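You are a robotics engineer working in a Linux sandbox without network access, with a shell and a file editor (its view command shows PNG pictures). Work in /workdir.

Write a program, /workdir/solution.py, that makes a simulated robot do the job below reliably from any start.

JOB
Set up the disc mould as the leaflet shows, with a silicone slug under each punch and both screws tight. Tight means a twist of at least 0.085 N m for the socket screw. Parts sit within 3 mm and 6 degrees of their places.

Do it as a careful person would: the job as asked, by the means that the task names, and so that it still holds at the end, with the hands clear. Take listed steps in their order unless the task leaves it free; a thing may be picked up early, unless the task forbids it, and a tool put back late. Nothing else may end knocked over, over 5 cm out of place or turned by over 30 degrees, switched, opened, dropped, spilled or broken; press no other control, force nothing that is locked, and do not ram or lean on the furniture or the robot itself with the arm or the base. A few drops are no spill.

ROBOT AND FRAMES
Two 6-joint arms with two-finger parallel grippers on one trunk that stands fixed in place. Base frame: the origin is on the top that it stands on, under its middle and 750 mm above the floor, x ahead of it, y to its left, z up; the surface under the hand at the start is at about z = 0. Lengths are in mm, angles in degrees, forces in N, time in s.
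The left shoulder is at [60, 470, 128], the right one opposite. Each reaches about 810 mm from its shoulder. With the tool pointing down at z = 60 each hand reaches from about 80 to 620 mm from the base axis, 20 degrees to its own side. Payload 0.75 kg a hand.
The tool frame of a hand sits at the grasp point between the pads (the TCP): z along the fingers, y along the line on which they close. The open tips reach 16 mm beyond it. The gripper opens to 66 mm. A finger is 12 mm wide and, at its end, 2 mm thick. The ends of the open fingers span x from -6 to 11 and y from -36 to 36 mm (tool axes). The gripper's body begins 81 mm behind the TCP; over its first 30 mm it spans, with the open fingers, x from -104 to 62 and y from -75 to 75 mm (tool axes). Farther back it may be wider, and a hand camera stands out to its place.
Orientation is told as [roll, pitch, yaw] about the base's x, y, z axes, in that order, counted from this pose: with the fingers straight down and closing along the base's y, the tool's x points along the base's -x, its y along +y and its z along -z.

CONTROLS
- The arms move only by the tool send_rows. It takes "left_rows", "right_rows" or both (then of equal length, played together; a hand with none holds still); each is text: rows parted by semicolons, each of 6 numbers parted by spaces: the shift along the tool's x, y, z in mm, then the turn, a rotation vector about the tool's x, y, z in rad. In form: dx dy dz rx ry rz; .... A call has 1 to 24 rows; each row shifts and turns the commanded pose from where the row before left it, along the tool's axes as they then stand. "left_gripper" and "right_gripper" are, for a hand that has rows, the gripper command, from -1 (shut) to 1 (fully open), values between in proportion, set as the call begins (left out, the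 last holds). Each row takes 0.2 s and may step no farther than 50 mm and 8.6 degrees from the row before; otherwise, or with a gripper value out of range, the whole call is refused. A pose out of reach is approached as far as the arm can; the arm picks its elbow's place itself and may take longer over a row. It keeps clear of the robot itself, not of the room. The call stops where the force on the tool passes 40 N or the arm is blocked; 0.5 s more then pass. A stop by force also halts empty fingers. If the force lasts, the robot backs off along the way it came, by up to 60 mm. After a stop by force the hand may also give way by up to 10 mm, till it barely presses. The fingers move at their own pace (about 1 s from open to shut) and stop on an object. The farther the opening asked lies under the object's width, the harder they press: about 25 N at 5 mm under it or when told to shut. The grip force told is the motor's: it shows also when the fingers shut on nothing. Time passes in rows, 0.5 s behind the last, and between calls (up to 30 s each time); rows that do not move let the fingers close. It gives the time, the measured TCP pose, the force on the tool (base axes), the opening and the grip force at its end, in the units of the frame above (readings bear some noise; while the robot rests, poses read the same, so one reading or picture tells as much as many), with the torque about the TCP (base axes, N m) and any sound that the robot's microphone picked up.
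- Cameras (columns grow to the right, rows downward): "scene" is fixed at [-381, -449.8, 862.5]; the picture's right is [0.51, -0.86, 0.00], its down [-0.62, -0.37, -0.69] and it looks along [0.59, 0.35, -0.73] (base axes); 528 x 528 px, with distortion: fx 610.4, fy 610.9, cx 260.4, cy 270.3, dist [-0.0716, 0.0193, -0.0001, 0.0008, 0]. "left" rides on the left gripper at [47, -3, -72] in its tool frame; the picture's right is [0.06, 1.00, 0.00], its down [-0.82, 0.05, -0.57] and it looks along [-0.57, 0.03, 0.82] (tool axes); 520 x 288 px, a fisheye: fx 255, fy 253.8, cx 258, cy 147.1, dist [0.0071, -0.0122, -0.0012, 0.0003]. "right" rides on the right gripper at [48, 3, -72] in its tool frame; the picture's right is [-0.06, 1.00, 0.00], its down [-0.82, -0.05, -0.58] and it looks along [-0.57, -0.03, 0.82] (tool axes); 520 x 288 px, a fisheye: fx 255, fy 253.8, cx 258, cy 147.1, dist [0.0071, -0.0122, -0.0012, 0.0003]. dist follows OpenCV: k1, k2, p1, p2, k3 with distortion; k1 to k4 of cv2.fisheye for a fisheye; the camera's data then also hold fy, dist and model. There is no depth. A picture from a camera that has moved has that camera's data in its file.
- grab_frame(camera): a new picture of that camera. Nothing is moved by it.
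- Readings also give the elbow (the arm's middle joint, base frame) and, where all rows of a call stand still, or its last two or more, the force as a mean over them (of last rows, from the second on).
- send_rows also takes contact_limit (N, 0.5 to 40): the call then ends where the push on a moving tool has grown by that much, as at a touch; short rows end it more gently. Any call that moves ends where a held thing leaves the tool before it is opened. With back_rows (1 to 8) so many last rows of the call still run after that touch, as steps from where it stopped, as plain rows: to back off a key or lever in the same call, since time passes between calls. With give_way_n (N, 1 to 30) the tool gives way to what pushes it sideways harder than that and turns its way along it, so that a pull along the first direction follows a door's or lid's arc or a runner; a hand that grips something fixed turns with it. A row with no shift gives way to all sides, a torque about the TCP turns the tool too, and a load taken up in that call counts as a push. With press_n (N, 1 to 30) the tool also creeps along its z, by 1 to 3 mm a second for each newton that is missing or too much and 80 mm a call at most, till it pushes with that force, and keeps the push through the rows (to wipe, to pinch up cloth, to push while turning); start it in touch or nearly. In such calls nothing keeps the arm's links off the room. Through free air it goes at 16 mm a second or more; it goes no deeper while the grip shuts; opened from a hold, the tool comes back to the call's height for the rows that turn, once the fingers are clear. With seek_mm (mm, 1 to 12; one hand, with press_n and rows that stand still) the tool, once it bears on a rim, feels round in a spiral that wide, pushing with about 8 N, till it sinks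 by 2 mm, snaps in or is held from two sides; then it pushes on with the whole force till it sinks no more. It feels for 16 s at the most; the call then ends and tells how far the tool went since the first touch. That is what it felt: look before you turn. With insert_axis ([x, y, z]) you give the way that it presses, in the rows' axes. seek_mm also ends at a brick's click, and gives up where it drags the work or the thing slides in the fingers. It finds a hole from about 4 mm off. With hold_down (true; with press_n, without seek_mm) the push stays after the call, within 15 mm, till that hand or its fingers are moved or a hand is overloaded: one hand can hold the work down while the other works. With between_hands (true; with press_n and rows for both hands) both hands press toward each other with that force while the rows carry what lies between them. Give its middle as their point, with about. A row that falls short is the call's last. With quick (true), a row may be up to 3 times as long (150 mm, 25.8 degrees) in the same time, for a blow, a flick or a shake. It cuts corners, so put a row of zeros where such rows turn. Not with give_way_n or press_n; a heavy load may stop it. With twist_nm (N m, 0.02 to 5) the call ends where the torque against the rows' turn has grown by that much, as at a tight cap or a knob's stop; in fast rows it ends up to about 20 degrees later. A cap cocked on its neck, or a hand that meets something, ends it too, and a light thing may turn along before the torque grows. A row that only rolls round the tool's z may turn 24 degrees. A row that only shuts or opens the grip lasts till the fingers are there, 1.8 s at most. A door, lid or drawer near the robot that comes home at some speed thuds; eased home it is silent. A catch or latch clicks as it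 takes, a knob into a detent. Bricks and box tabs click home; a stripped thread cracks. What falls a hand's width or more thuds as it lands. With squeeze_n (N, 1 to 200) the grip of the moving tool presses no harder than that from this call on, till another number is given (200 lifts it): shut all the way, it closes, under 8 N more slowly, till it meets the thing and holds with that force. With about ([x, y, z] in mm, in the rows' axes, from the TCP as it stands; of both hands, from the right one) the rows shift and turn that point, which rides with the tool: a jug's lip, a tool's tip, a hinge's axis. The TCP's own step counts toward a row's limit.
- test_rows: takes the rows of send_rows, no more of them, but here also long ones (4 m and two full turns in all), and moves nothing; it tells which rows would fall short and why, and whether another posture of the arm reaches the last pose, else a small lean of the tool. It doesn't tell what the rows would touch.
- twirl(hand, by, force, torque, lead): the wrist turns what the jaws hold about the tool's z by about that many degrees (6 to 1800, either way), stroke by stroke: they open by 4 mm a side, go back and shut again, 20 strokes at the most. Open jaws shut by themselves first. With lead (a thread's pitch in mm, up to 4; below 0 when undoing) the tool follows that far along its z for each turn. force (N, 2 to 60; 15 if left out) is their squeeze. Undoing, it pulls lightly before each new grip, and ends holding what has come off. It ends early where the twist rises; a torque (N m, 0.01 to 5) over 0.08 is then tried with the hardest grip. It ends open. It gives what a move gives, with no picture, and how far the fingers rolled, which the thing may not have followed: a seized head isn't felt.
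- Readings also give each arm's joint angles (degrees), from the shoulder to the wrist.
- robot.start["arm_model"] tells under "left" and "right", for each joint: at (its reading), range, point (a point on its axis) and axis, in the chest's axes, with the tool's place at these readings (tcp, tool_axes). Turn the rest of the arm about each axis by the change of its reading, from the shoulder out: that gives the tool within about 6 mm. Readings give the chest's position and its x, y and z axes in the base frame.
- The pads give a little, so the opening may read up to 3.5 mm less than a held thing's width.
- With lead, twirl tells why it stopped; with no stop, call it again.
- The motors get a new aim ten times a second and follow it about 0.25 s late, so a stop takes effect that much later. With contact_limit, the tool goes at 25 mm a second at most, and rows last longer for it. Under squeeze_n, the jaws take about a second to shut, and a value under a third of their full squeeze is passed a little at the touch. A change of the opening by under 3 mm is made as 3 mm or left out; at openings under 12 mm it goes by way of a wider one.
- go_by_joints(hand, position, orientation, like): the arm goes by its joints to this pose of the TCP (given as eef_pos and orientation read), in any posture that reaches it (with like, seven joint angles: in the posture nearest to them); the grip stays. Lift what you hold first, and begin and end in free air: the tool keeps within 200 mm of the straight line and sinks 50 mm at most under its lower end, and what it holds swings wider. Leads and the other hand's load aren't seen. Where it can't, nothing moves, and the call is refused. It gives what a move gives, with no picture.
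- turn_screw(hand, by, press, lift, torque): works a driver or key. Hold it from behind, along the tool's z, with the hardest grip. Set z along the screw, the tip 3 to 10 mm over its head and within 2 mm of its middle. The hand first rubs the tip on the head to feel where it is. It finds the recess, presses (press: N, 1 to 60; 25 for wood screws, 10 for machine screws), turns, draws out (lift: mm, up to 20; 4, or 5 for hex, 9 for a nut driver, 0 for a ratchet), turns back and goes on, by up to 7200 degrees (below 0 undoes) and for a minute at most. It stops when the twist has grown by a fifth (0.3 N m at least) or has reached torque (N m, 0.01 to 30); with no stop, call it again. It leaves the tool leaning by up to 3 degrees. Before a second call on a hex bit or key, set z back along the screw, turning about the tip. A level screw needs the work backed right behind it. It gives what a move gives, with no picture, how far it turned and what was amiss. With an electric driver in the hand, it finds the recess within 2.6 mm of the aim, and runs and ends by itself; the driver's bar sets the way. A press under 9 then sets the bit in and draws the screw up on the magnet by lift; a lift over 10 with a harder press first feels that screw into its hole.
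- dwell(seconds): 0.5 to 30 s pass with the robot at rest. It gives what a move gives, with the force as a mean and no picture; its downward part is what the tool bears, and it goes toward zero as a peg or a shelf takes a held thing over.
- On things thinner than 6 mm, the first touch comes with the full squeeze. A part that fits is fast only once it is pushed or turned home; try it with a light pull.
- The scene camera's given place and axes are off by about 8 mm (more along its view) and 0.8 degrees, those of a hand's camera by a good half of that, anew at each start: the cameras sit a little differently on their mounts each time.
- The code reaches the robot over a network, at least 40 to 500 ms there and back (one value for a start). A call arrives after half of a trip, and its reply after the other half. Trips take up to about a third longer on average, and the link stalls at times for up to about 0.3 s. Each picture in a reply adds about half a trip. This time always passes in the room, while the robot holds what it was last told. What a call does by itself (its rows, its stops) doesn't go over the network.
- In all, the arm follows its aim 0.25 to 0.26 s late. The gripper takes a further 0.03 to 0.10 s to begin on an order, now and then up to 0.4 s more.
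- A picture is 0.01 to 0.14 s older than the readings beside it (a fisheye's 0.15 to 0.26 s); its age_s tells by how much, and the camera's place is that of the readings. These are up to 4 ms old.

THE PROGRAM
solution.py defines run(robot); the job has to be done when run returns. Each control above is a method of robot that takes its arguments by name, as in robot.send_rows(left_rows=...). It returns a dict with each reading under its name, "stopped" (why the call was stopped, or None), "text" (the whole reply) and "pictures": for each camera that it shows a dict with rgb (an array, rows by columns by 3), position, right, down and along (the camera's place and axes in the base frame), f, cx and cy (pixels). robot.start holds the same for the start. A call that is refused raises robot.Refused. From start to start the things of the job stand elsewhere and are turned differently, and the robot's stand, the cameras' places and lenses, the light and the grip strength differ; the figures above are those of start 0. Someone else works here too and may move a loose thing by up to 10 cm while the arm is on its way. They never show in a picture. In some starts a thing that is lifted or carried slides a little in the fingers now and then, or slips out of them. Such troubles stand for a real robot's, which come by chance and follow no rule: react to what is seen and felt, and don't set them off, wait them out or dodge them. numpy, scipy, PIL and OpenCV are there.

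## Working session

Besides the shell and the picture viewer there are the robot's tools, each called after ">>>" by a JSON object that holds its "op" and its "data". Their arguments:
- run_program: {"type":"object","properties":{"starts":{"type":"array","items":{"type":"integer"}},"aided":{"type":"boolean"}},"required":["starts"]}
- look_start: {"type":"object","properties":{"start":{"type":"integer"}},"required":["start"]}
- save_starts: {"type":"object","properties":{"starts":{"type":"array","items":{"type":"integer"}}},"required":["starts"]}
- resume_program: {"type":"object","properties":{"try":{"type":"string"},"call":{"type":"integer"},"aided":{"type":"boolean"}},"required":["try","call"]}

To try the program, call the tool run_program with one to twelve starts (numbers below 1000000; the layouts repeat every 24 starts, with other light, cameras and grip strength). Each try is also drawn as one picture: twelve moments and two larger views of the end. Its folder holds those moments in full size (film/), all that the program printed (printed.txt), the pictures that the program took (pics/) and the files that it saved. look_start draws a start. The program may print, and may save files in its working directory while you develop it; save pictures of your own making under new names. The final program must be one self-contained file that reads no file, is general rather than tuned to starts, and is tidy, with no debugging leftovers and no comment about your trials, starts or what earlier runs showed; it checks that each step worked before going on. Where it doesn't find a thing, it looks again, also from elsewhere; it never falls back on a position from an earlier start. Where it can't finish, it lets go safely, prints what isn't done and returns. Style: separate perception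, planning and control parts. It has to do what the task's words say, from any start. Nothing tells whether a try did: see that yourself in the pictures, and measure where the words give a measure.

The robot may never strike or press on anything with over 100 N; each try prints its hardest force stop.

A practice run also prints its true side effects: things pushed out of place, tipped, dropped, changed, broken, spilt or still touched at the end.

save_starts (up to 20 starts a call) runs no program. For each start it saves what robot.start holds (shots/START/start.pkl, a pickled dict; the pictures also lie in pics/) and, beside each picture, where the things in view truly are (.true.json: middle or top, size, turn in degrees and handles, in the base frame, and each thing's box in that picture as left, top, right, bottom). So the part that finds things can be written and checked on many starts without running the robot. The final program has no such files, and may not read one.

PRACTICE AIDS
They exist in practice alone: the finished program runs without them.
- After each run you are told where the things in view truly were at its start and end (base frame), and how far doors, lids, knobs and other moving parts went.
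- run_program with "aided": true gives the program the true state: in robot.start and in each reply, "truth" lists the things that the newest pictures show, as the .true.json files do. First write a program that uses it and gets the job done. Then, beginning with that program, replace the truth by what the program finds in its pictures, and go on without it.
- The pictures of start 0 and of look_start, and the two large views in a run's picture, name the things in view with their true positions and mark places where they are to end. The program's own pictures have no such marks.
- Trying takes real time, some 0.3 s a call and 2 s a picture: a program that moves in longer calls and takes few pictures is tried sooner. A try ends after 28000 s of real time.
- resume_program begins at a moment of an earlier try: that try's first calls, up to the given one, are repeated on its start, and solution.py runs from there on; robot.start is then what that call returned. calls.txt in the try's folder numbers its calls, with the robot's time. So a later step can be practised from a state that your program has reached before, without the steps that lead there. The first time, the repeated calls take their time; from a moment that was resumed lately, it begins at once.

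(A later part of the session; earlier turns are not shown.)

>>> {"op": "run_program", "data": {"starts": [81,101,102,103,104,105,106,107,108,109,110,111], "aided": true}}

```text
start 81: the program ran to its end; ended at 1424 s after 934 calls; force stops 0; side effects: none; picture: runs/041_start81/film.png
truly, at the start (base frame, mm): mould bolster middle [165.0, -73.0, 14.0], turned -124.0 degrees; cavity insert middle [67.0, 128.0, 20.0], turned -96.0 degrees; silicone slug middle [301.0, -155.0, 6.0], turned -110.0 degrees; brass punch middle [151.0, -212.0, 14.0], turned -89.0 degrees; cavity insert middle [-4.0, 205.0, 20.0], turned -111.0 degrees; silicone slug middle [134.0, -317.0, 6.0], turned -121.0 degrees; brass punch middle [43.0, -307.0, 14.0], turned -78.0 degrees; cavity insert middle [49.0, 290.0, 20.0], turned -100.0 degrees; silicone slug middle [200.0, -240.0, 6.0], turned -98.0 degrees; brass punch middle [122.0, -262.0, 14.0], turned -101.0 degrees; retainer plate middle [151.0, 209.0, 6.0], turned -107.0 degrees; press plate middle [259.0, 199.0, 6.0], turned -102.0 degrees; guide pillar middle [279.0, -335.0, 44.0], turned -87.0 degrees; guide pillar middle [282.0, -385.0, 44.0], turned -87.0 degrees; stem thermometer middle [285.0, -443.0, 28.0], turned -87.0 degrees; socket screw middle [274.0, -245.0, 26.0], turned -87.0 degrees
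truly, at the end (base frame, mm): mould bolster middle [165.0, -73.0, 14.0], turned -124.0 degrees; cavity insert middle [192.0, -33.0, 30.0], turned -63.0 degrees; brass punch middle [193.0, -33.0, 55.0], turned -93.0 degrees; cavity insert middle [152.0, -93.0, 30.0], turned -160.0 degrees; brass punch middle [152.0, -93.0, 55.0], turned -113.0 degrees; cavity insert middle [172.0, -63.0, 30.0], turned -107.0 degrees; brass punch middle [173.0, -63.0, 55.0], turned 100.0 degrees; retainer plate middle [172.0, -63.0, 34.0], turned -124.0 degrees; press plate middle [259.0, 199.0, 6.0], turned -102.0 degrees; guide pillar middle [221.0, -15.0, 50.0], turned -90.0 degrees; guide pillar middle [123.0, -112.0, 50.0], turned 91.0 degrees; stem thermometer middle [116.0, -145.0, 34.0], turned -31.0 degrees; socket screw middle [93.0, -102.0, 4.0], turned 133.0 degrees; socket screw middle [199.0, 0.0, 39.0], turned -77.0 degrees; pin holder middle [279.0, -345.0, 13.0], turned -87.0 degrees; key rest middle [14.0, -224.0, 8.0], turned -108.0 degrees
3:DROP 5:DROP 7:no grasp suits screw 7:no grasp suits screw 7:no grasp suits screw 7:no grasp suits screw 7:no grasp suits screw 7:no grasp suits screw 7:no grasp suits screw END 11:DROP 15:DROP 18:DROP

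start 101: the program ran to its end; ended at 2954 s after 1529 calls; force stops 0; side effects: none; picture: runs/041_start101/film.png
truly, at the start (base frame, mm): mould bolster middle [213.0, -67.0, 14.0], turned -90.0 degrees; cavity insert middle [22.0, 91.0, 20.0], turned -124.0 degrees; silicone slug middle [145.0, -238.0, 6.0], turned -62.0 degrees; brass punch middle [103.0, -121.0, 14.0], turned -52.0 degrees; cavity insert middle [-11.0, 182.0, 20.0], turned -65.0 degrees; silicone slug middle [221.0, -193.0, 6.0], turned -94.0 degrees; brass punch middle [134.0, -293.0, 14.0], turned -110.0 degrees; cavity insert middle [52.0, 248.0, 20.0], turned -63.0 degrees; silicone slug middle [243.0, -278.0, 6.0], turned -123.0 degrees; brass punch middle [82.0, -339.0, 14.0], turned -85.0 degrees; retainer plate middle [160.0, 132.0, 6.0], turned -77.0 degrees; press plate middle [295.0, 213.0, 6.0], turned -67.0 degrees; guide pillar middle [295.0, -250.0, 44.0], turned -88.0 degrees; guide pillar middle [297.0, -300.0, 44.0], turned -88.0 degrees; stem thermometer middle [299.0, -358.0, 28.0], turned -88.0 degrees; socket screw middle [292.0, -160.0, 26.0], turned -88.0 degrees
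truly, at the end (base frame, mm): mould bolster middle [213.0, -67.0, 14.0], turned -90.0 degrees; cavity insert middle [213.0, -55.0, 30.0], turned -122.0 degrees; brass punch middle [213.0, -18.0, 55.0], turned -68.0 degrees; cavity insert middle [213.0, -19.0, 30.0], turned -57.0 degrees; brass punch middle [213.0, -55.0, 54.0], turned -94.0 degrees; cavity insert middle [212.0, -90.0, 30.0], turned -49.0 degrees; brass punch middle [212.0, -90.0, 54.0], turned 140.0 degrees; retainer plate middle [213.0, -54.0, 34.0], turned -90.0 degrees; press plate middle [295.0, 213.0, 6.0], turned -67.0 degrees; guide pillar middle [226.0, 13.0, 50.0], turned -74.0 degrees; guide pillar middle [146.0, -48.0, 6.0], turned -29.0 degrees; stem thermometer middle [213.0, -154.0, 34.0], turned -59.0 degrees; pin holder middle [296.0, -260.0, 13.0], turned -88.0 degrees; stock carton middle [547.0, 411.0, 50.0], turned -93.0 degrees; leaflet middle [500.0, -109.0, 133.0], turned -80.0 degrees; key rest middle [4.0, -189.0, 8.0], turned -103.0 degrees
1:DROP 5:DROP 7:DROP 7:screw has turned in fi 12:DROP 16:DROP 18:DROP 18:pillar is not where it 18:pillar is not where it 18:no pillar is in sight 18:pillar is not home 18:pillar is not where it 18:no pillar is in sight END

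start 102: the program ran to its end; ended at 1405 s after 1075 calls; force stops 0; side effects: none; picture: runs/041_start102/film.png
truly, at the start (base frame, mm): mould bolster middle [151.0, -43.0, 14.0], turned -76.0 degrees; cavity insert middle [30.0, 108.0, 20.0], turned -91.0 degrees; silicone slug middle [338.0, -136.0, 6.0], turned -58.0 degrees; brass punch middle [59.0, -122.0, 14.0], turned -88.0 degrees; cavity insert middle [6.0, 183.0, 20.0], turned -85.0 degrees; silicone slug middle [144.0, -320.0, 6.0], turned -81.0 degrees; brass punch middle [35.0, -184.0, 14.0], turned -62.0 degrees; cavity insert middle [51.0, 257.0, 20.0], turned -87.0 degrees; silicone slug middle [98.0, -313.0, 6.0], turned -109.0 degrees; brass punch middle [249.0, -287.0, 14.0], turned -67.0 degrees; retainer plate middle [158.0, 181.0, 6.0], turned -71.0 degrees; press plate middle [287.0, 124.0, 6.0], turned -100.0 degrees; guide pillar middle [330.0, -286.0, 44.0], turned -91.0 degrees; guide pillar middle [329.0, -336.0, 44.0], turned -91.0 degrees; stem thermometer middle [327.0, -394.0, 28.0], turned -91.0 degrees; socket screw middle [332.0, -196.0, 26.0], turned -91.0 degrees
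truly, at the end (base frame, mm): mould bolster middle [151.0, -43.0, 14.0], turned -76.0 degrees; cavity insert middle [148.0, -32.0, 30.0], turned -90.0 degrees; silicone slug middle [139.0, 3.0, 36.0], turned -28.0 degrees; brass punch middle [139.0, 3.0, 54.0], turned -105.0 degrees; cavity insert middle [139.0, 3.0, 30.0], turned 59.0 degrees; silicone slug middle [147.0, -32.0, 36.0], turned -73.0 degrees; brass punch middle [148.0, -32.0, 54.0], turned -48.0 degrees; cavity insert middle [156.0, -67.0, 30.0], turned -73.0 degrees; silicone slug middle [156.0, -66.0, 36.0], turned -141.0 degrees; brass punch middle [156.0, -67.0, 54.0], turned -80.0 degrees; retainer plate middle [148.0, -32.0, 34.0], turned -76.0 degrees; press plate middle [287.0, 124.0, 6.0], turned -100.0 degrees; guide pillar middle [151.0, -101.0, 50.0], turned -124.0 degrees; guide pillar middle [145.0, 38.0, 50.0], turned -75.0 degrees; stem thermometer middle [171.0, -128.0, 34.0], turned -2.0 degrees; socket screw middle [119.0, 32.0, 39.0], turned -49.0 degrees
1:DROP 5:DROP 7:DROP 13:DROP 16:DROP 17:DROP

start 103: the program ran to its end; ended at 1422 s after 1094 calls; force stops 0; side effects: none; picture: runs/041_start103/film.png
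truly, at the start (base frame, mm): mould bolster middle [140.0, -82.0, 14.0], turned -120.0 degrees; cavity insert middle [14.0, 95.0, 20.0], turned -124.0 degrees; silicone slug middle [254.0, -186.0, 6.0], turned -66.0 degrees; brass punch middle [248.0, -231.0, 14.0], turned -86.0 degrees; cavity insert middle [46.0, 185.0, 20.0], turned -81.0 degrees; silicone slug middle [152.0, -228.0, 6.0], turned -79.0 degrees; brass punch middle [109.0, -250.0, 14.0], turned -119.0 degrees; cavity insert middle [38.0, 246.0, 20.0], turned -102.0 degrees; silicone slug middle [150.0, -272.0, 6.0], turned -85.0 degrees; brass punch middle [113.0, -343.0, 14.0], turned -99.0 degrees; retainer plate middle [130.0, 151.0, 6.0], turned -104.0 degrees; press plate middle [233.0, 231.0, 6.0], turned -99.0 degrees; guide pillar middle [312.0, -306.0, 44.0], turned -88.0 degrees; guide pillar middle [314.0, -356.0, 44.0], turned -88.0 degrees; stem thermometer middle [316.0, -414.0, 28.0], turned -88.0 degrees; socket screw middle [308.0, -216.0, 26.0], turned -88.0 degrees
truly, at the end (base frame, mm): mould bolster middle [140.0, -82.0, 14.0], turned -120.0 degrees; cavity insert middle [146.0, -72.0, 30.0], turned -154.0 degrees; silicone slug middle [128.0, -104.0, 36.0], turned -94.0 degrees; brass punch middle [163.0, -41.0, 55.0], turned 95.0 degrees; cavity insert middle [128.0, -103.0, 30.0], turned -62.0 degrees; silicone slug middle [163.0, -41.0, 36.0], turned -77.0 degrees; brass punch middle [146.0, -72.0, 55.0], turned 121.0 degrees; cavity insert middle [164.0, -41.0, 30.0], turned 110.0 degrees; silicone slug middle [146.0, -71.0, 36.0], turned -65.0 degrees; brass punch middle [128.0, -103.0, 55.0], turned -83.0 degrees; retainer plate middle [146.0, -72.0, 34.0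], turned -120.0 degrees; press plate middle [233.0, 231.0, 6.0], turned -99.0 degrees; guide pillar middle [100.0, -124.0, 50.0], turned 17.0 degrees; guide pillar middle [191.0, -19.0, 50.0], turned -62.0 degrees; stem thermometer middle [96.0, -158.0, 34.0], turned -28.0 degrees; socket screw middle [113.0, -139.0, 42.0], turned -133.0 degrees
2:DROP 5:DROP 7:DROP 12:DROP 14:DROP 17:DROP

start 104: the program ran to its end; ended at 2779 s after 1618 calls; force stops 0; side effects: none; picture: runs/041_start104/film.png
truly, at the start (base frame, mm): mould bolster middle [166.0, 29.0, 14.0], turned -88.0 degrees; cavity insert middle [72.0, 83.0, 20.0], turned -127.0 degrees; silicone slug middle [159.0, -158.0, 6.0], turned -95.0 degrees; brass punch middle [117.0, -122.0, 14.0], turned -71.0 degrees; cavity insert middle [67.0, 200.0, 20.0], turned -122.0 degrees; silicone slug middle [141.0, -219.0, 6.0], turned -97.0 degrees; brass punch middle [196.0, -113.0, 14.0], turned -75.0 degrees; cavity insert middle [59.0, 322.0, 20.0], turned -52.0 degrees; silicone slug middle [95.0, -170.0, 6.0], turned -93.0 degrees; brass punch middle [99.0, -269.0, 14.0], turned -71.0 degrees; retainer plate middle [135.0, 280.0, 6.0], turned -94.0 degrees; press plate middle [252.0, 267.0, 6.0], turned -92.0 degrees; guide pillar middle [297.0, -271.0, 44.0], turned -91.0 degrees; guide pillar middle [296.0, -321.0, 44.0], turned -91.0 degrees; stem thermometer middle [295.0, -379.0, 28.0], turned -91.0 degrees; socket screw middle [298.0, -181.0, 26.0], turned -91.0 degrees
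truly, at the end (base frame, mm): mould bolster middle [166.0, 29.0, 14.0], turned -88.0 degrees; cavity insert middle [167.0, 5.0, 30.0], turned -112.0 degrees; brass punch middle [165.0, 41.0, 55.0], turned -69.0 degrees; cavity insert middle [164.0, 77.0, 30.0], turned 172.0 degrees; brass punch middle [164.0, 76.0, 54.0], turned -71.0 degrees; cavity insert middle [165.0, 41.0, 30.0], turned -31.0 degrees; brass punch middle [167.0, 5.0, 55.0], turned -154.0 degrees; retainer plate middle [165.0, 40.0, 34.0], turned -88.0 degrees; press plate middle [252.0, 267.0, 6.0], turned -92.0 degrees; guide pillar middle [53.0, 3.0, 6.0], turned 14.0 degrees; guide pillar middle [175.0, 109.0, 50.0], turned -58.0 degrees; stem thermometer middle [170.0, -59.0, 34.0], turned -44.0 degrees; socket screw middle [181.0, -27.0, 39.0], turned -64.0 degrees; socket screw middle [149.0, 108.0, 39.0], turned -70.0 degrees; pin holder middle [296.0, -281.0, 13.0], turned -91.0 degrees; leaflet middle [469.0, 126.0, 133.0], turned -79.0 degrees
2:DROP 5:DROP 5:screw is not where it  7:screw has turned in fi 12:DROP 16:DROP 18:DROP 18:no pillar is in sight 18:pillar is not home 18:no pillar is in sight 18:pillar is not home 18:no pillar is in sight 18:pillar is not home END

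start 105: the program ran to its end; ended at 1469 s after 1057 calls; force stops 0; side effects: none; picture: runs/041_start105/film.png
truly, at the start (base frame, mm): mould bolster middle [165.0, -73.0, 14.0], turned -124.0 degrees; cavity insert middle [67.0, 128.0, 20.0], turned -96.0 degrees; silicone slug middle [301.0, -155.0, 6.0], turned -110.0 degrees; brass punch middle [151.0, -212.0, 14.0], turned -89.0 degrees; cavity insert middle [-4.0, 205.0, 20.0], turned -111.0 degrees; silicone slug middle [134.0, -317.0, 6.0], turned -121.0 degrees; brass punch middle [43.0, -307.0, 14.0], turned -78.0 degrees; cavity insert middle [49.0, 290.0, 20.0], turned -100.0 degrees; silicone slug middle [200.0, -240.0, 6.0], turned -98.0 degrees; brass punch middle [122.0, -262.0, 14.0], turned -101.0 degrees; retainer plate middle [151.0, 209.0, 6.0], turned -107.0 degrees; press plate middle [259.0, 199.0, 6.0], turned -102.0 degrees; guide pillar middle [279.0, -335.0, 44.0], turned -87.0 degrees; guide pillar middle [282.0, -385.0, 44.0], turned -87.0 degrees; stem thermometer middle [285.0, -443.0, 28.0], turned -87.0 degrees; socket screw middle [274.0, -245.0, 26.0], turned -87.0 degrees
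truly, at the end (base frame, mm): mould bolster middle [165.0, -73.0, 14.0], turned -124.0 degrees; cavity insert middle [172.0, -63.0, 30.0], turned -101.0 degrees; brass punch middle [192.0, -34.0, 54.0], turned -93.0 degrees; cavity insert middle [152.0, -93.0, 30.0], turned -83.0 degrees; silicone slug middle [152.0, -93.0, 36.0], turned -142.0 degrees; brass punch middle [153.0, -93.0, 55.0], turned -130.0 degrees; cavity insert middle [192.0, -34.0, 30.0], turned -137.0 degrees; brass punch middle [172.0, -63.0, 55.0], turned 121.0 degrees; retainer plate middle [172.0, -63.0, 34.0], turned -124.0 degrees; press plate middle [259.0, 199.0, 6.0], turned -102.0 degrees; guide pillar middle [221.0, -14.0, 50.0], turned -90.0 degrees; guide pillar middle [123.0, -112.0, 50.0], turned -125.0 degrees; stem thermometer middle [116.0, -145.0, 34.0], turned -30.0 degrees; socket screw middle [145.0, -127.0, 39.0], turned 40.0 degrees; socket screw middle [199.0, 0.0, 37.0], turned -79.0 degrees; pin holder middle [279.0, -345.0, 13.0], turned -87.0 degrees
2:DROP 5:DROP 11:DROP 16:DROP 18:DROP

start 106: the program ran to its end; ended at 1614 s after 1103 calls; force stops 0; side effects: none; picture: runs/041_start106/film.png
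truly, at the start (base frame, mm): mould bolster middle [165.0, -27.0, 14.0], turned -94.0 degrees; cavity insert middle [83.0, 37.0, 20.0], turned -94.0 degrees; silicone slug middle [108.0, -243.0, 6.0], turned -56.0 degrees; brass punch middle [77.0, -150.0, 14.0], turned -115.0 degrees; cavity insert middle [78.0, 195.0, 20.0], turned -130.0 degrees; silicone slug middle [214.0, -180.0, 6.0], turned -64.0 degrees; brass punch middle [162.0, -187.0, 14.0], turned -100.0 degrees; cavity insert middle [20.0, 269.0, 20.0], turned -74.0 degrees; silicone slug middle [195.0, -268.0, 6.0], turned -64.0 degrees; brass punch middle [1.0, -274.0, 14.0], turned -73.0 degrees; retainer plate middle [151.0, 174.0, 6.0], turned -85.0 degrees; press plate middle [271.0, 194.0, 6.0], turned -88.0 degrees; guide pillar middle [282.0, -322.0, 44.0], turned -88.0 degrees; guide pillar middle [284.0, -372.0, 44.0], turned -88.0 degrees; stem thermometer middle [286.0, -430.0, 28.0], turned -88.0 degrees; socket screw middle [279.0, -232.0, 26.0], turned -88.0 degrees
truly, at the end (base frame, mm): mould bolster middle [165.0, -27.0, 14.0], turned -94.0 degrees; cavity insert middle [165.0, -15.0, 30.0], turned -53.0 degrees; brass punch middle [165.0, -15.0, 55.0], turned -140.0 degrees; cavity insert middle [168.0, 21.0, 30.0], turned -36.0 degrees; brass punch middle [168.0, 20.0, 54.0], turned -102.0 degrees; cavity insert middle [163.0, -51.0, 30.0], turned -46.0 degrees; brass punch middle [163.0, -51.0, 54.0], turned -151.0 degrees; retainer plate middle [165.0, -15.0, 34.0], turned -93.0 degrees; press plate middle [271.0, 194.0, 6.0], turned -88.0 degrees; guide pillar middle [183.0, 52.0, 50.0], turned -77.0 degrees; guide pillar middle [109.0, 5.0, 6.0], turned 164.0 degrees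; stem thermometer middle [160.0, -114.0, 34.0], turned -17.0 degrees; socket screw middle [174.0, -83.0, 39.0], turned -53.0 degrees; socket screw middle [157.0, 54.0, 39.0], turned -56.0 degrees; pin holder middle [283.0, -332.0, 13.0], turned -88.0 degrees; key rest middle [59.0, -307.0, 8.0], turned -92.0 degrees
2:DROP 5:DROP 7:DROP 11:DROP 14:DROP 18:DROP 18:no grasp suits pillar 18:no grasp suits pillar 18:no grasp suits pillar 18:no grasp suits pillar 18:no grasp suits pillar 18:no grasp suits pillar END

start 107: the program ran to its end; ended at 1875 s after 1087 calls; force stops 0; side effects: none; picture: runs/041_start107/film.png
truly, at the start (base frame, mm): mould bolster middle [202.0, -65.0, 14.0], turned -92.0 degrees; cavity insert middle [47.0, 83.0, 20.0], turned -129.0 degrees; silicone slug middle [120.0, -201.0, 6.0], turned -53.0 degrees; brass punch middle [106.0, -148.0, 14.0], turned -97.0 degrees; cavity insert middle [86.0, 200.0, 20.0], turned -91.0 degrees; silicone slug middle [197.0, -199.0, 6.0], turned -88.0 degrees; brass punch middle [-1.0, -187.0, 14.0], turned -95.0 degrees; cavity insert middle [32.0, 212.0, 20.0], turned -72.0 degrees; silicone slug middle [159.0, -374.0, 6.0], turned -64.0 degrees; brass punch middle [241.0, -280.0, 14.0], turned -84.0 degrees; retainer plate middle [149.0, 133.0, 6.0], turned -94.0 degrees; press plate middle [277.0, 134.0, 6.0], turned -116.0 degrees; guide pillar middle [310.0, -247.0, 44.0], turned -80.0 degrees; guide pillar middle [318.0, -296.0, 44.0], turned -80.0 degrees; stem thermometer middle [328.0, -354.0, 28.0], turned -80.0 degrees; socket screw middle [295.0, -158.0, 26.0], turned -80.0 degrees
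truly, at the end (base frame, mm): mould bolster middle [202.0, -65.0, 14.0], turned -92.0 degrees; cavity insert middle [201.0, -89.0, 30.0], turned -128.0 degrees; brass punch middle [201.0, -88.0, 55.0], turned -28.0 degrees; cavity insert middle [203.0, -17.0, 30.0], turned -124.0 degrees; brass punch middle [203.0, -17.0, 55.0], turned -96.0 degrees; cavity insert middle [202.0, -54.0, 30.0], turned -58.0 degrees; brass punch middle [202.0, -54.0, 54.0], turned -55.0 degrees; retainer plate middle [202.0, -53.0, 34.0], turned -91.0 degrees; press plate middle [277.0, 134.0, 6.0], turned -116.0 degrees; guide pillar middle [162.0, -30.0, 6.0], turned -5.0 degrees; guide pillar middle [217.0, 14.0, 50.0], turned -35.0 degrees; stem thermometer middle [199.0, -152.0, 34.0], turned -36.0 degrees; socket screw middle [213.0, -122.0, 39.0], turned 28.0 degrees; socket screw middle [191.0, 15.0, 39.0], turned -69.0 degrees; pin holder middle [312.0, -257.0, 13.0], turned -80.0 degrees; hex key middle [33.0, -308.0, 19.0], turned -117.0 degrees
2:DROP 5:DROP 7:DROP 12:DROP 14:DROP 17:DROP 18:no grasp suits pillar 18:no grasp suits pillar 18:no grasp suits pillar 18:no grasp suits pillar 18:no grasp suits pillar 18:no grasp suits pillar 18:no grasp suits pillar END

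start 108: the program ran to its end; ended at 2864 s after 1570 calls; force stops 0; side effects: none; picture: runs/041_start108/film.png
truly, at the start (base frame, mm): mould bolster middle [138.0, -34.0, 14.0], turned -104.0 degrees; cavity insert middle [-60.0, 71.0, 20.0], turned -113.0 degrees; silicone slug middle [120.0, -169.0, 6.0], turned -79.0 degrees; brass punch middle [39.0, -102.0, 14.0], turned -74.0 degrees; cavity insert middle [2.0, 92.0, 20.0], turned -120.0 degrees; silicone slug middle [65.0, -262.0, 6.0], turned -74.0 degrees; brass punch middle [216.0, -216.0, 14.0], turned -82.0 degrees; cavity insert middle [-61.0, 254.0, 20.0], turned -91.0 degrees; silicone slug middle [230.0, -306.0, 6.0], turned -92.0 degrees; brass punch middle [43.0, -218.0, 14.0], turned -69.0 degrees; retainer plate middle [75.0, 256.0, 6.0], turned -89.0 degrees; press plate middle [185.0, 195.0, 6.0], turned -73.0 degrees; guide pillar middle [275.0, -145.0, 44.0], turned -95.0 degrees; guide pillar middle [271.0, -195.0, 44.0], turned -95.0 degrees; stem thermometer middle [266.0, -253.0, 28.0], turned -95.0 degrees; socket screw middle [283.0, -55.0, 26.0], turned -95.0 degrees
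truly, at the end (base frame, mm): mould bolster middle [139.0, -34.0, 14.0], turned -104.0 degrees; cavity insert middle [142.0, -22.0, 30.0], turned 6.0 degrees; brass punch middle [133.0, -57.0, 55.0], turned 145.0 degrees; cavity insert middle [150.0, 13.0, 30.0], turned -35.0 degrees; brass punch middle [150.0, 13.0, 55.0], turned -5.0 degrees; cavity insert middle [133.0, -58.0, 30.0], turned -60.0 degrees; brass punch middle [142.0, -22.0, 55.0], turned 22.0 degrees; retainer plate middle [142.0, -22.0, 34.0], turned -104.0 degrees; press plate middle [185.0, 195.0, 6.0], turned -73.0 degrees; guide pillar middle [170.0, 40.0, 50.0], turned -71.0 degrees; guide pillar middle [255.0, -78.0, 6.0], turned 175.0 degrees; stem thermometer middle [118.0, -120.0, 34.0], turned -64.0 degrees; socket screw middle [141.0, -85.0, 43.0], turned -13.0 degrees; pin holder middle [274.0, -155.0, 13.0], turned -95.0 degrees; stock carton middle [497.0, 461.0, 50.0], turned -93.0 degrees; leaflet middle [450.0, -104.0, 133.0], turned -98.0 degrees
2:DROP 5:DROP 7:screw has turned in fi 11:slug is not where it w 11:DROP 14:DROP 18:DROP 18:no pillar is in sight 18:pillar is not home 18:no pillar is in sight 18:pillar is not home 18:no pillar is in sight 18:pillar is not home END

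start 109: the program ran to its end; ended at 1884 s after 1048 calls; force stops 0; side effects: none; picture: runs/041_start109/film.png
truly, at the start (base frame, mm): mould bolster middle [150.0, -20.0, 14.0], turned -114.0 degrees; cavity insert middle [28.0, 109.0, 20.0], turned -67.0 degrees; silicone slug middle [293.0, -98.0, 6.0], turned -81.0 degrees; brass punch middle [44.0, -88.0, 14.0], turned -92.0 degrees; cavity insert middle [-12.0, 171.0, 20.0], turned -117.0 degrees; silicone slug middle [234.0, -234.0, 6.0], turned -95.0 degrees; brass punch middle [77.0, -255.0, 14.0], turned -93.0 degrees; cavity insert middle [115.0, 337.0, 20.0], turned -126.0 degrees; silicone slug middle [147.0, -164.0, 6.0], turned -111.0 degrees; brass punch middle [116.0, -301.0, 14.0], turned -68.0 degrees; retainer plate middle [127.0, 214.0, 6.0], turned -101.0 degrees; press plate middle [223.0, 227.0, 6.0], turned -85.0 degrees; guide pillar middle [290.0, -266.0, 44.0], turned -94.0 degrees; guide pillar middle [286.0, -316.0, 44.0], turned -94.0 degrees; stem thermometer middle [281.0, -374.0, 28.0], turned -94.0 degrees; socket screw middle [297.0, -177.0, 26.0], turned -94.0 degrees
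truly, at the end (base frame, mm): mould bolster middle [150.0, -20.0, 14.0], turned -114.0 degrees; cavity insert middle [169.0, 24.0, 30.0], turned -146.0 degrees; brass punch middle [169.0, 23.0, 54.0], turned -86.0 degrees; cavity insert middle [140.0, -42.0, 30.0], turned -95.0 degrees; brass punch middle [140.0, -43.0, 55.0], turned -48.0 degrees; cavity insert middle [155.0, -9.0, 30.0], turned -133.0 degrees; brass punch middle [155.0, -9.0, 55.0], turned -169.0 degrees; retainer plate middle [155.0, -9.0, 34.0], turned -114.0 degrees; press plate middle [223.0, 227.0, 6.0], turned -85.0 degrees; guide pillar middle [194.0, 48.0, 50.0], turned -86.0 degrees; guide pillar middle [115.0, -66.0, 50.0], turned -114.0 degrees; stem thermometer middle [114.0, -100.0, 34.0], turned -73.0 degrees; socket screw middle [170.0, 58.0, 39.0], turned -60.0 degrees; socket screw middle [219.0, 35.0, 4.0], turned 107.0 degrees; pin holder middle [289.0, -276.0, 13.0], turned -94.0 degrees; key rest middle [12.0, -215.0, 8.0], turned -103.0 degrees
2:DROP 5:DROP 7:DROP 7:no grasp suits screw 7:no grasp suits screw 7:no grasp suits screw 7:no grasp suits screw 7:no grasp suits screw 7:no grasp suits screw END 11:DROP 15:DROP 15:punch is not where it  18:DROP

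start 110: the program ran to its end; ended at 1862 s after 1143 calls; force stops 0; side effects: none; picture: runs/041_start110/film.png
truly, at the start (base frame, mm): mould bolster middle [178.0, -20.0, 14.0], turned -81.0 degrees; cavity insert middle [106.0, 121.0, 20.0], turned -57.0 degrees; silicone slug middle [203.0, -228.0, 6.0], turned -68.0 degrees; brass punch middle [8.0, -124.0, 14.0], turned -78.0 degrees; silicone slug middle [128.0, -181.0, 6.0], turned -94.0 degrees; brass punch middle [185.0, -171.0, 14.0], turned -115.0 degrees; cavity insert middle [6.0, 279.0, 20.0], turned -99.0 degrees; silicone slug middle [120.0, -321.0, 6.0], turned -69.0 degrees; brass punch middle [142.0, -233.0, 14.0], turned -92.0 degrees; retainer plate middle [187.0, 195.0, 6.0], turned -82.0 degrees; press plate middle [313.0, 82.0, 6.0], turned -57.0 degrees; guide pillar middle [277.0, -214.0, 44.0], turned -96.0 degrees; guide pillar middle [272.0, -264.0, 44.0], turned -96.0 degrees; stem thermometer middle [266.0, -322.0, 28.0], turned -96.0 degrees; socket screw middle [286.0, -125.0, 26.0], turned -96.0 degrees; socket screw middle [282.0, -166.0, 26.0], turned -96.0 degrees
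truly, at the end (base frame, mm): mould bolster middle [178.0, -20.0, 14.0], turned -81.0 degrees; cavity insert middle [176.0, -9.0, 30.0], turned -64.0 degrees; silicone slug middle [176.0, -9.0, 36.0], turned 174.0 degrees; brass punch middle [182.0, -45.0, 54.0], turned -148.0 degrees; cavity insert middle [182.0, -45.0, 30.0], turned -67.0 degrees; silicone slug middle [171.0, 27.0, 36.0], turned -61.0 degrees; brass punch middle [170.0, 27.0, 55.0], turned -106.0 degrees; cavity insert middle [170.0, 27.0, 30.0], turned 69.0 degrees; silicone slug middle [182.0, -45.0, 36.0], turned -100.0 degrees; brass punch middle [176.0, -9.0, 55.0], turned 157.0 degrees; retainer plate middle [176.0, -9.0, 34.0], turned -81.0 degrees; press plate middle [313.0, 82.0, 6.0], turned -57.0 degrees; guide pillar middle [175.0, -78.0, 50.0], turned -155.0 degrees; guide pillar middle [178.0, 60.0, 50.0], turned -59.0 degrees; stem thermometer middle [193.0, -106.0, 34.0], turned -70.0 degrees; socket screw middle [200.0, -74.0, 39.0], turned -15.0 degrees
3:DROP 5:DROP 11:DROP 15:DROP 17:DROP

start 111: the program ran to its end; ended at 3227 s after 1706 calls; force stops 0; side effects: none; picture: runs/041_start111/film.png
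truly, at the start (base frame, mm): mould bolster middle [111.0, -19.0, 14.0], turned -92.0 degrees; cavity insert middle [4.0, 131.0, 20.0], turned -103.0 degrees; silicone slug middle [162.0, -186.0, 6.0], turned -67.0 degrees; brass punch middle [-3.0, -159.0, 14.0], turned -87.0 degrees; cavity insert middle [31.0, 220.0, 20.0], turned -61.0 degrees; silicone slug middle [122.0, -243.0, 6.0], turned -107.0 degrees; brass punch middle [74.0, -215.0, 14.0], turned -84.0 degrees; cavity insert middle [-56.0, 181.0, 20.0], turned -124.0 degrees; silicone slug middle [64.0, -294.0, 6.0], turned -98.0 degrees; brass punch middle [109.0, -340.0, 14.0], turned -72.0 degrees; retainer plate middle [152.0, 207.0, 6.0], turned -101.0 degrees; press plate middle [250.0, 226.0, 6.0], turned -91.0 degrees; guide pillar middle [227.0, -220.0, 44.0], turned -84.0 degrees; guide pillar middle [233.0, -270.0, 44.0], turned -84.0 degrees; stem thermometer middle [238.0, -327.0, 28.0], turned -84.0 degrees; socket screw middle [218.0, -130.0, 26.0], turned -84.0 degrees
truly, at the end (base frame, mm): mould bolster middle [111.0, -19.0, 14.0], turned -92.0 degrees; cavity insert middle [111.0, -7.0, 30.0], turned -137.0 degrees; brass punch middle [112.0, 29.0, 54.0], turned -104.0 degrees; cavity insert middle [110.0, -43.0, 30.0], turned -78.0 degrees; brass punch middle [111.0, -7.0, 55.0], turned 169.0 degrees; cavity insert middle [112.0, 29.0, 30.0], turned 31.0 degrees; brass punch middle [110.0, -43.0, 54.0], turned 124.0 degrees; retainer plate middle [111.0, -7.0, 34.0], turned -92.0 degrees; press plate middle [250.0, 226.0, 6.0], turned -91.0 degrees; guide pillar middle [127.0, 61.0, 50.0], turned -71.0 degrees; guide pillar middle [52.0, -26.0, 6.0], turned -1.0 degrees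; stem thermometer middle [108.0, -106.0, 34.0], turned -116.0 degrees; socket screw middle [101.0, 62.0, 39.0], turned -77.0 degrees; socket screw middle [122.0, -75.0, 39.0], turned -180.0 degrees; pin holder middle [228.0, -230.0, 13.0], turned -84.0 degrees; stock carton middle [497.0, 461.0, 50.0], turned -93.0 degrees
1:DROP 1:insert is not where it 5:DROP 7:DROP 7:right arm was stopped  13:DROP 16:DROP 18:DROP 18:no pillar is in sight 18:pillar is not home 18:no pillar is in sight 18:pillar is not home 18:no pillar is in sight 18:pillar is not home END
```

```bash
cd /workdir; ls; ls runs | tail -20; cat build.sh; wc -l src/*
```

```text
__pycache__
build.sh
dev
pics
runs
shots
solution.py
src
start0
tmp
039_start82
039_start83
039_start84
039_start85
039_start86
039_start87
039_start88
040_start81
041_start101
041_start102
041_start103
041_start104
041_start105
041_start106
041_start107
041_start108
041_start109
041_start110
041_start111
041_start81
#!/bin/bash
# usage: build.sh [dev script]  -> solution.py
cd /workdir
if [ -n "$1" ]; then cat src/[0-8]*.py dev/devlib.py "$1" > solution.py; else cat src/*.py | grep -v '#DEV$' > solution.py; fi
python -m py_compile solution.py && wc -l solution.py
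   106 src/00_head.py
   315 src/10_shapes.py
   201 src/20_picture.py
   116 src/22_calib.py
   151 src/24_find.py
   156 src/25_astray.py
   374 src/26_bench.py
    91 src/30_kin.py
    94 src/32_plan.py
   364 src/34_grasp.py
   182 src/50_hand.py
   164 src/52_insert.py
   452 src/60_fitter.py
   152 src/70_job.py
    13 src/90_run.py
  2931 total
```

```bash
cd /workdir; grep unmoved runs/041_*/notes.txt | head -80
```

```text
runs/041_start101/notes.txt: 374   unmoved 0.49 0.25 [0.09 0.08 0.1  0.06 0.16 0.01]
runs/041_start101/notes.txt: 511   unmoved 0.25 0.58 [-0.09 -0.05 -0.04  0.03 -0.17 -0.  ]
runs/041_start102/notes.txt: 380   unmoved 0.63 0.28 [ 0.37  0.02  0.16  0.01 -0.22 -0.  ]
runs/041_start102/notes.txt: 492   unmoved 0.65 0.50 [ 0.08 -0.2   0.16  0.04  0.53  0.02]
runs/041_start103/notes.txt: 423   unmoved 0.62 0.28 [ 0.95 -0.05  0.17 -0.06 -0.55 -0.01]
runs/041_start103/notes.txt: 554   unmoved 0.66 0.52 [-0.72 -0.15 -0.32  0.05  1.46  0.02]
runs/041_start104/notes.txt: 451   unmoved 0.31 0.25 [-0.33 -0.02  0.01 -0.02  0.12 -0.  ]
runs/041_start104/notes.txt: 586   unmoved 0.50 0.44 [ 0.16  0.02 -0.11  0.01 -0.83  0.02]
runs/041_start105/notes.txt: 383   unmoved 0.72 0.25 [-0.11 -0.   -0.03  0.04 -1.02  0.01]
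runs/041_start105/notes.txt: 482   unmoved 0.88 0.38 [1.   0.03 0.31 0.03 0.08 0.03]
runs/041_start106/notes.txt: 426   unmoved 0.66 0.30 [ 0.62 -0.04  0.16 -0.07  0.04 -0.  ]
runs/041_start106/notes.txt: 512   unmoved 0.76 0.56 [-0.02  0.03 -0.01  0.02  0.11  0.04]
runs/041_start107/notes.txt: 371   unmoved 0.48 0.28 [ 0.96  0.11  0.3   0.06 -0.29  0.02]
runs/041_start107/notes.txt: 474   unmoved 0.86 0.36 [-0.93 -0.01 -0.33 -0.02  0.43 -0.02]
runs/041_start108/notes.txt: 423   unmoved 0.57 0.28 [-0.17 -0.04 -0.04  0.02  0.69 -0.  ]
runs/041_start108/notes.txt: 495   unmoved 0.43 0.50 [ 0.3   0.07  0.05 -0.03  0.14 -0.  ]
runs/041_start109/notes.txt: 434   unmoved 0.72 0.25 [-0.1   0.13 -0.04  0.04  0.31  0.  ]
runs/041_start110/notes.txt: 377   unmoved 0.62 0.28 [ 0.57  0.1   0.13  0.07 -0.27  0.02]
runs/041_start110/notes.txt: 438   unmoved 0.81 0.27 [-0.02  0.02  0.    0.03 -0.43  0.05]
runs/041_start111/notes.txt: 421   unmoved 0.58 0.26 [ 0.58  0.12  0.16  0.11 -1.36 -0.02]
runs/041_start81/notes.txt: 424   unmoved 0.67 0.27 [-0.13 -0.06  0.03  0.02  0.03 -0.01]
```

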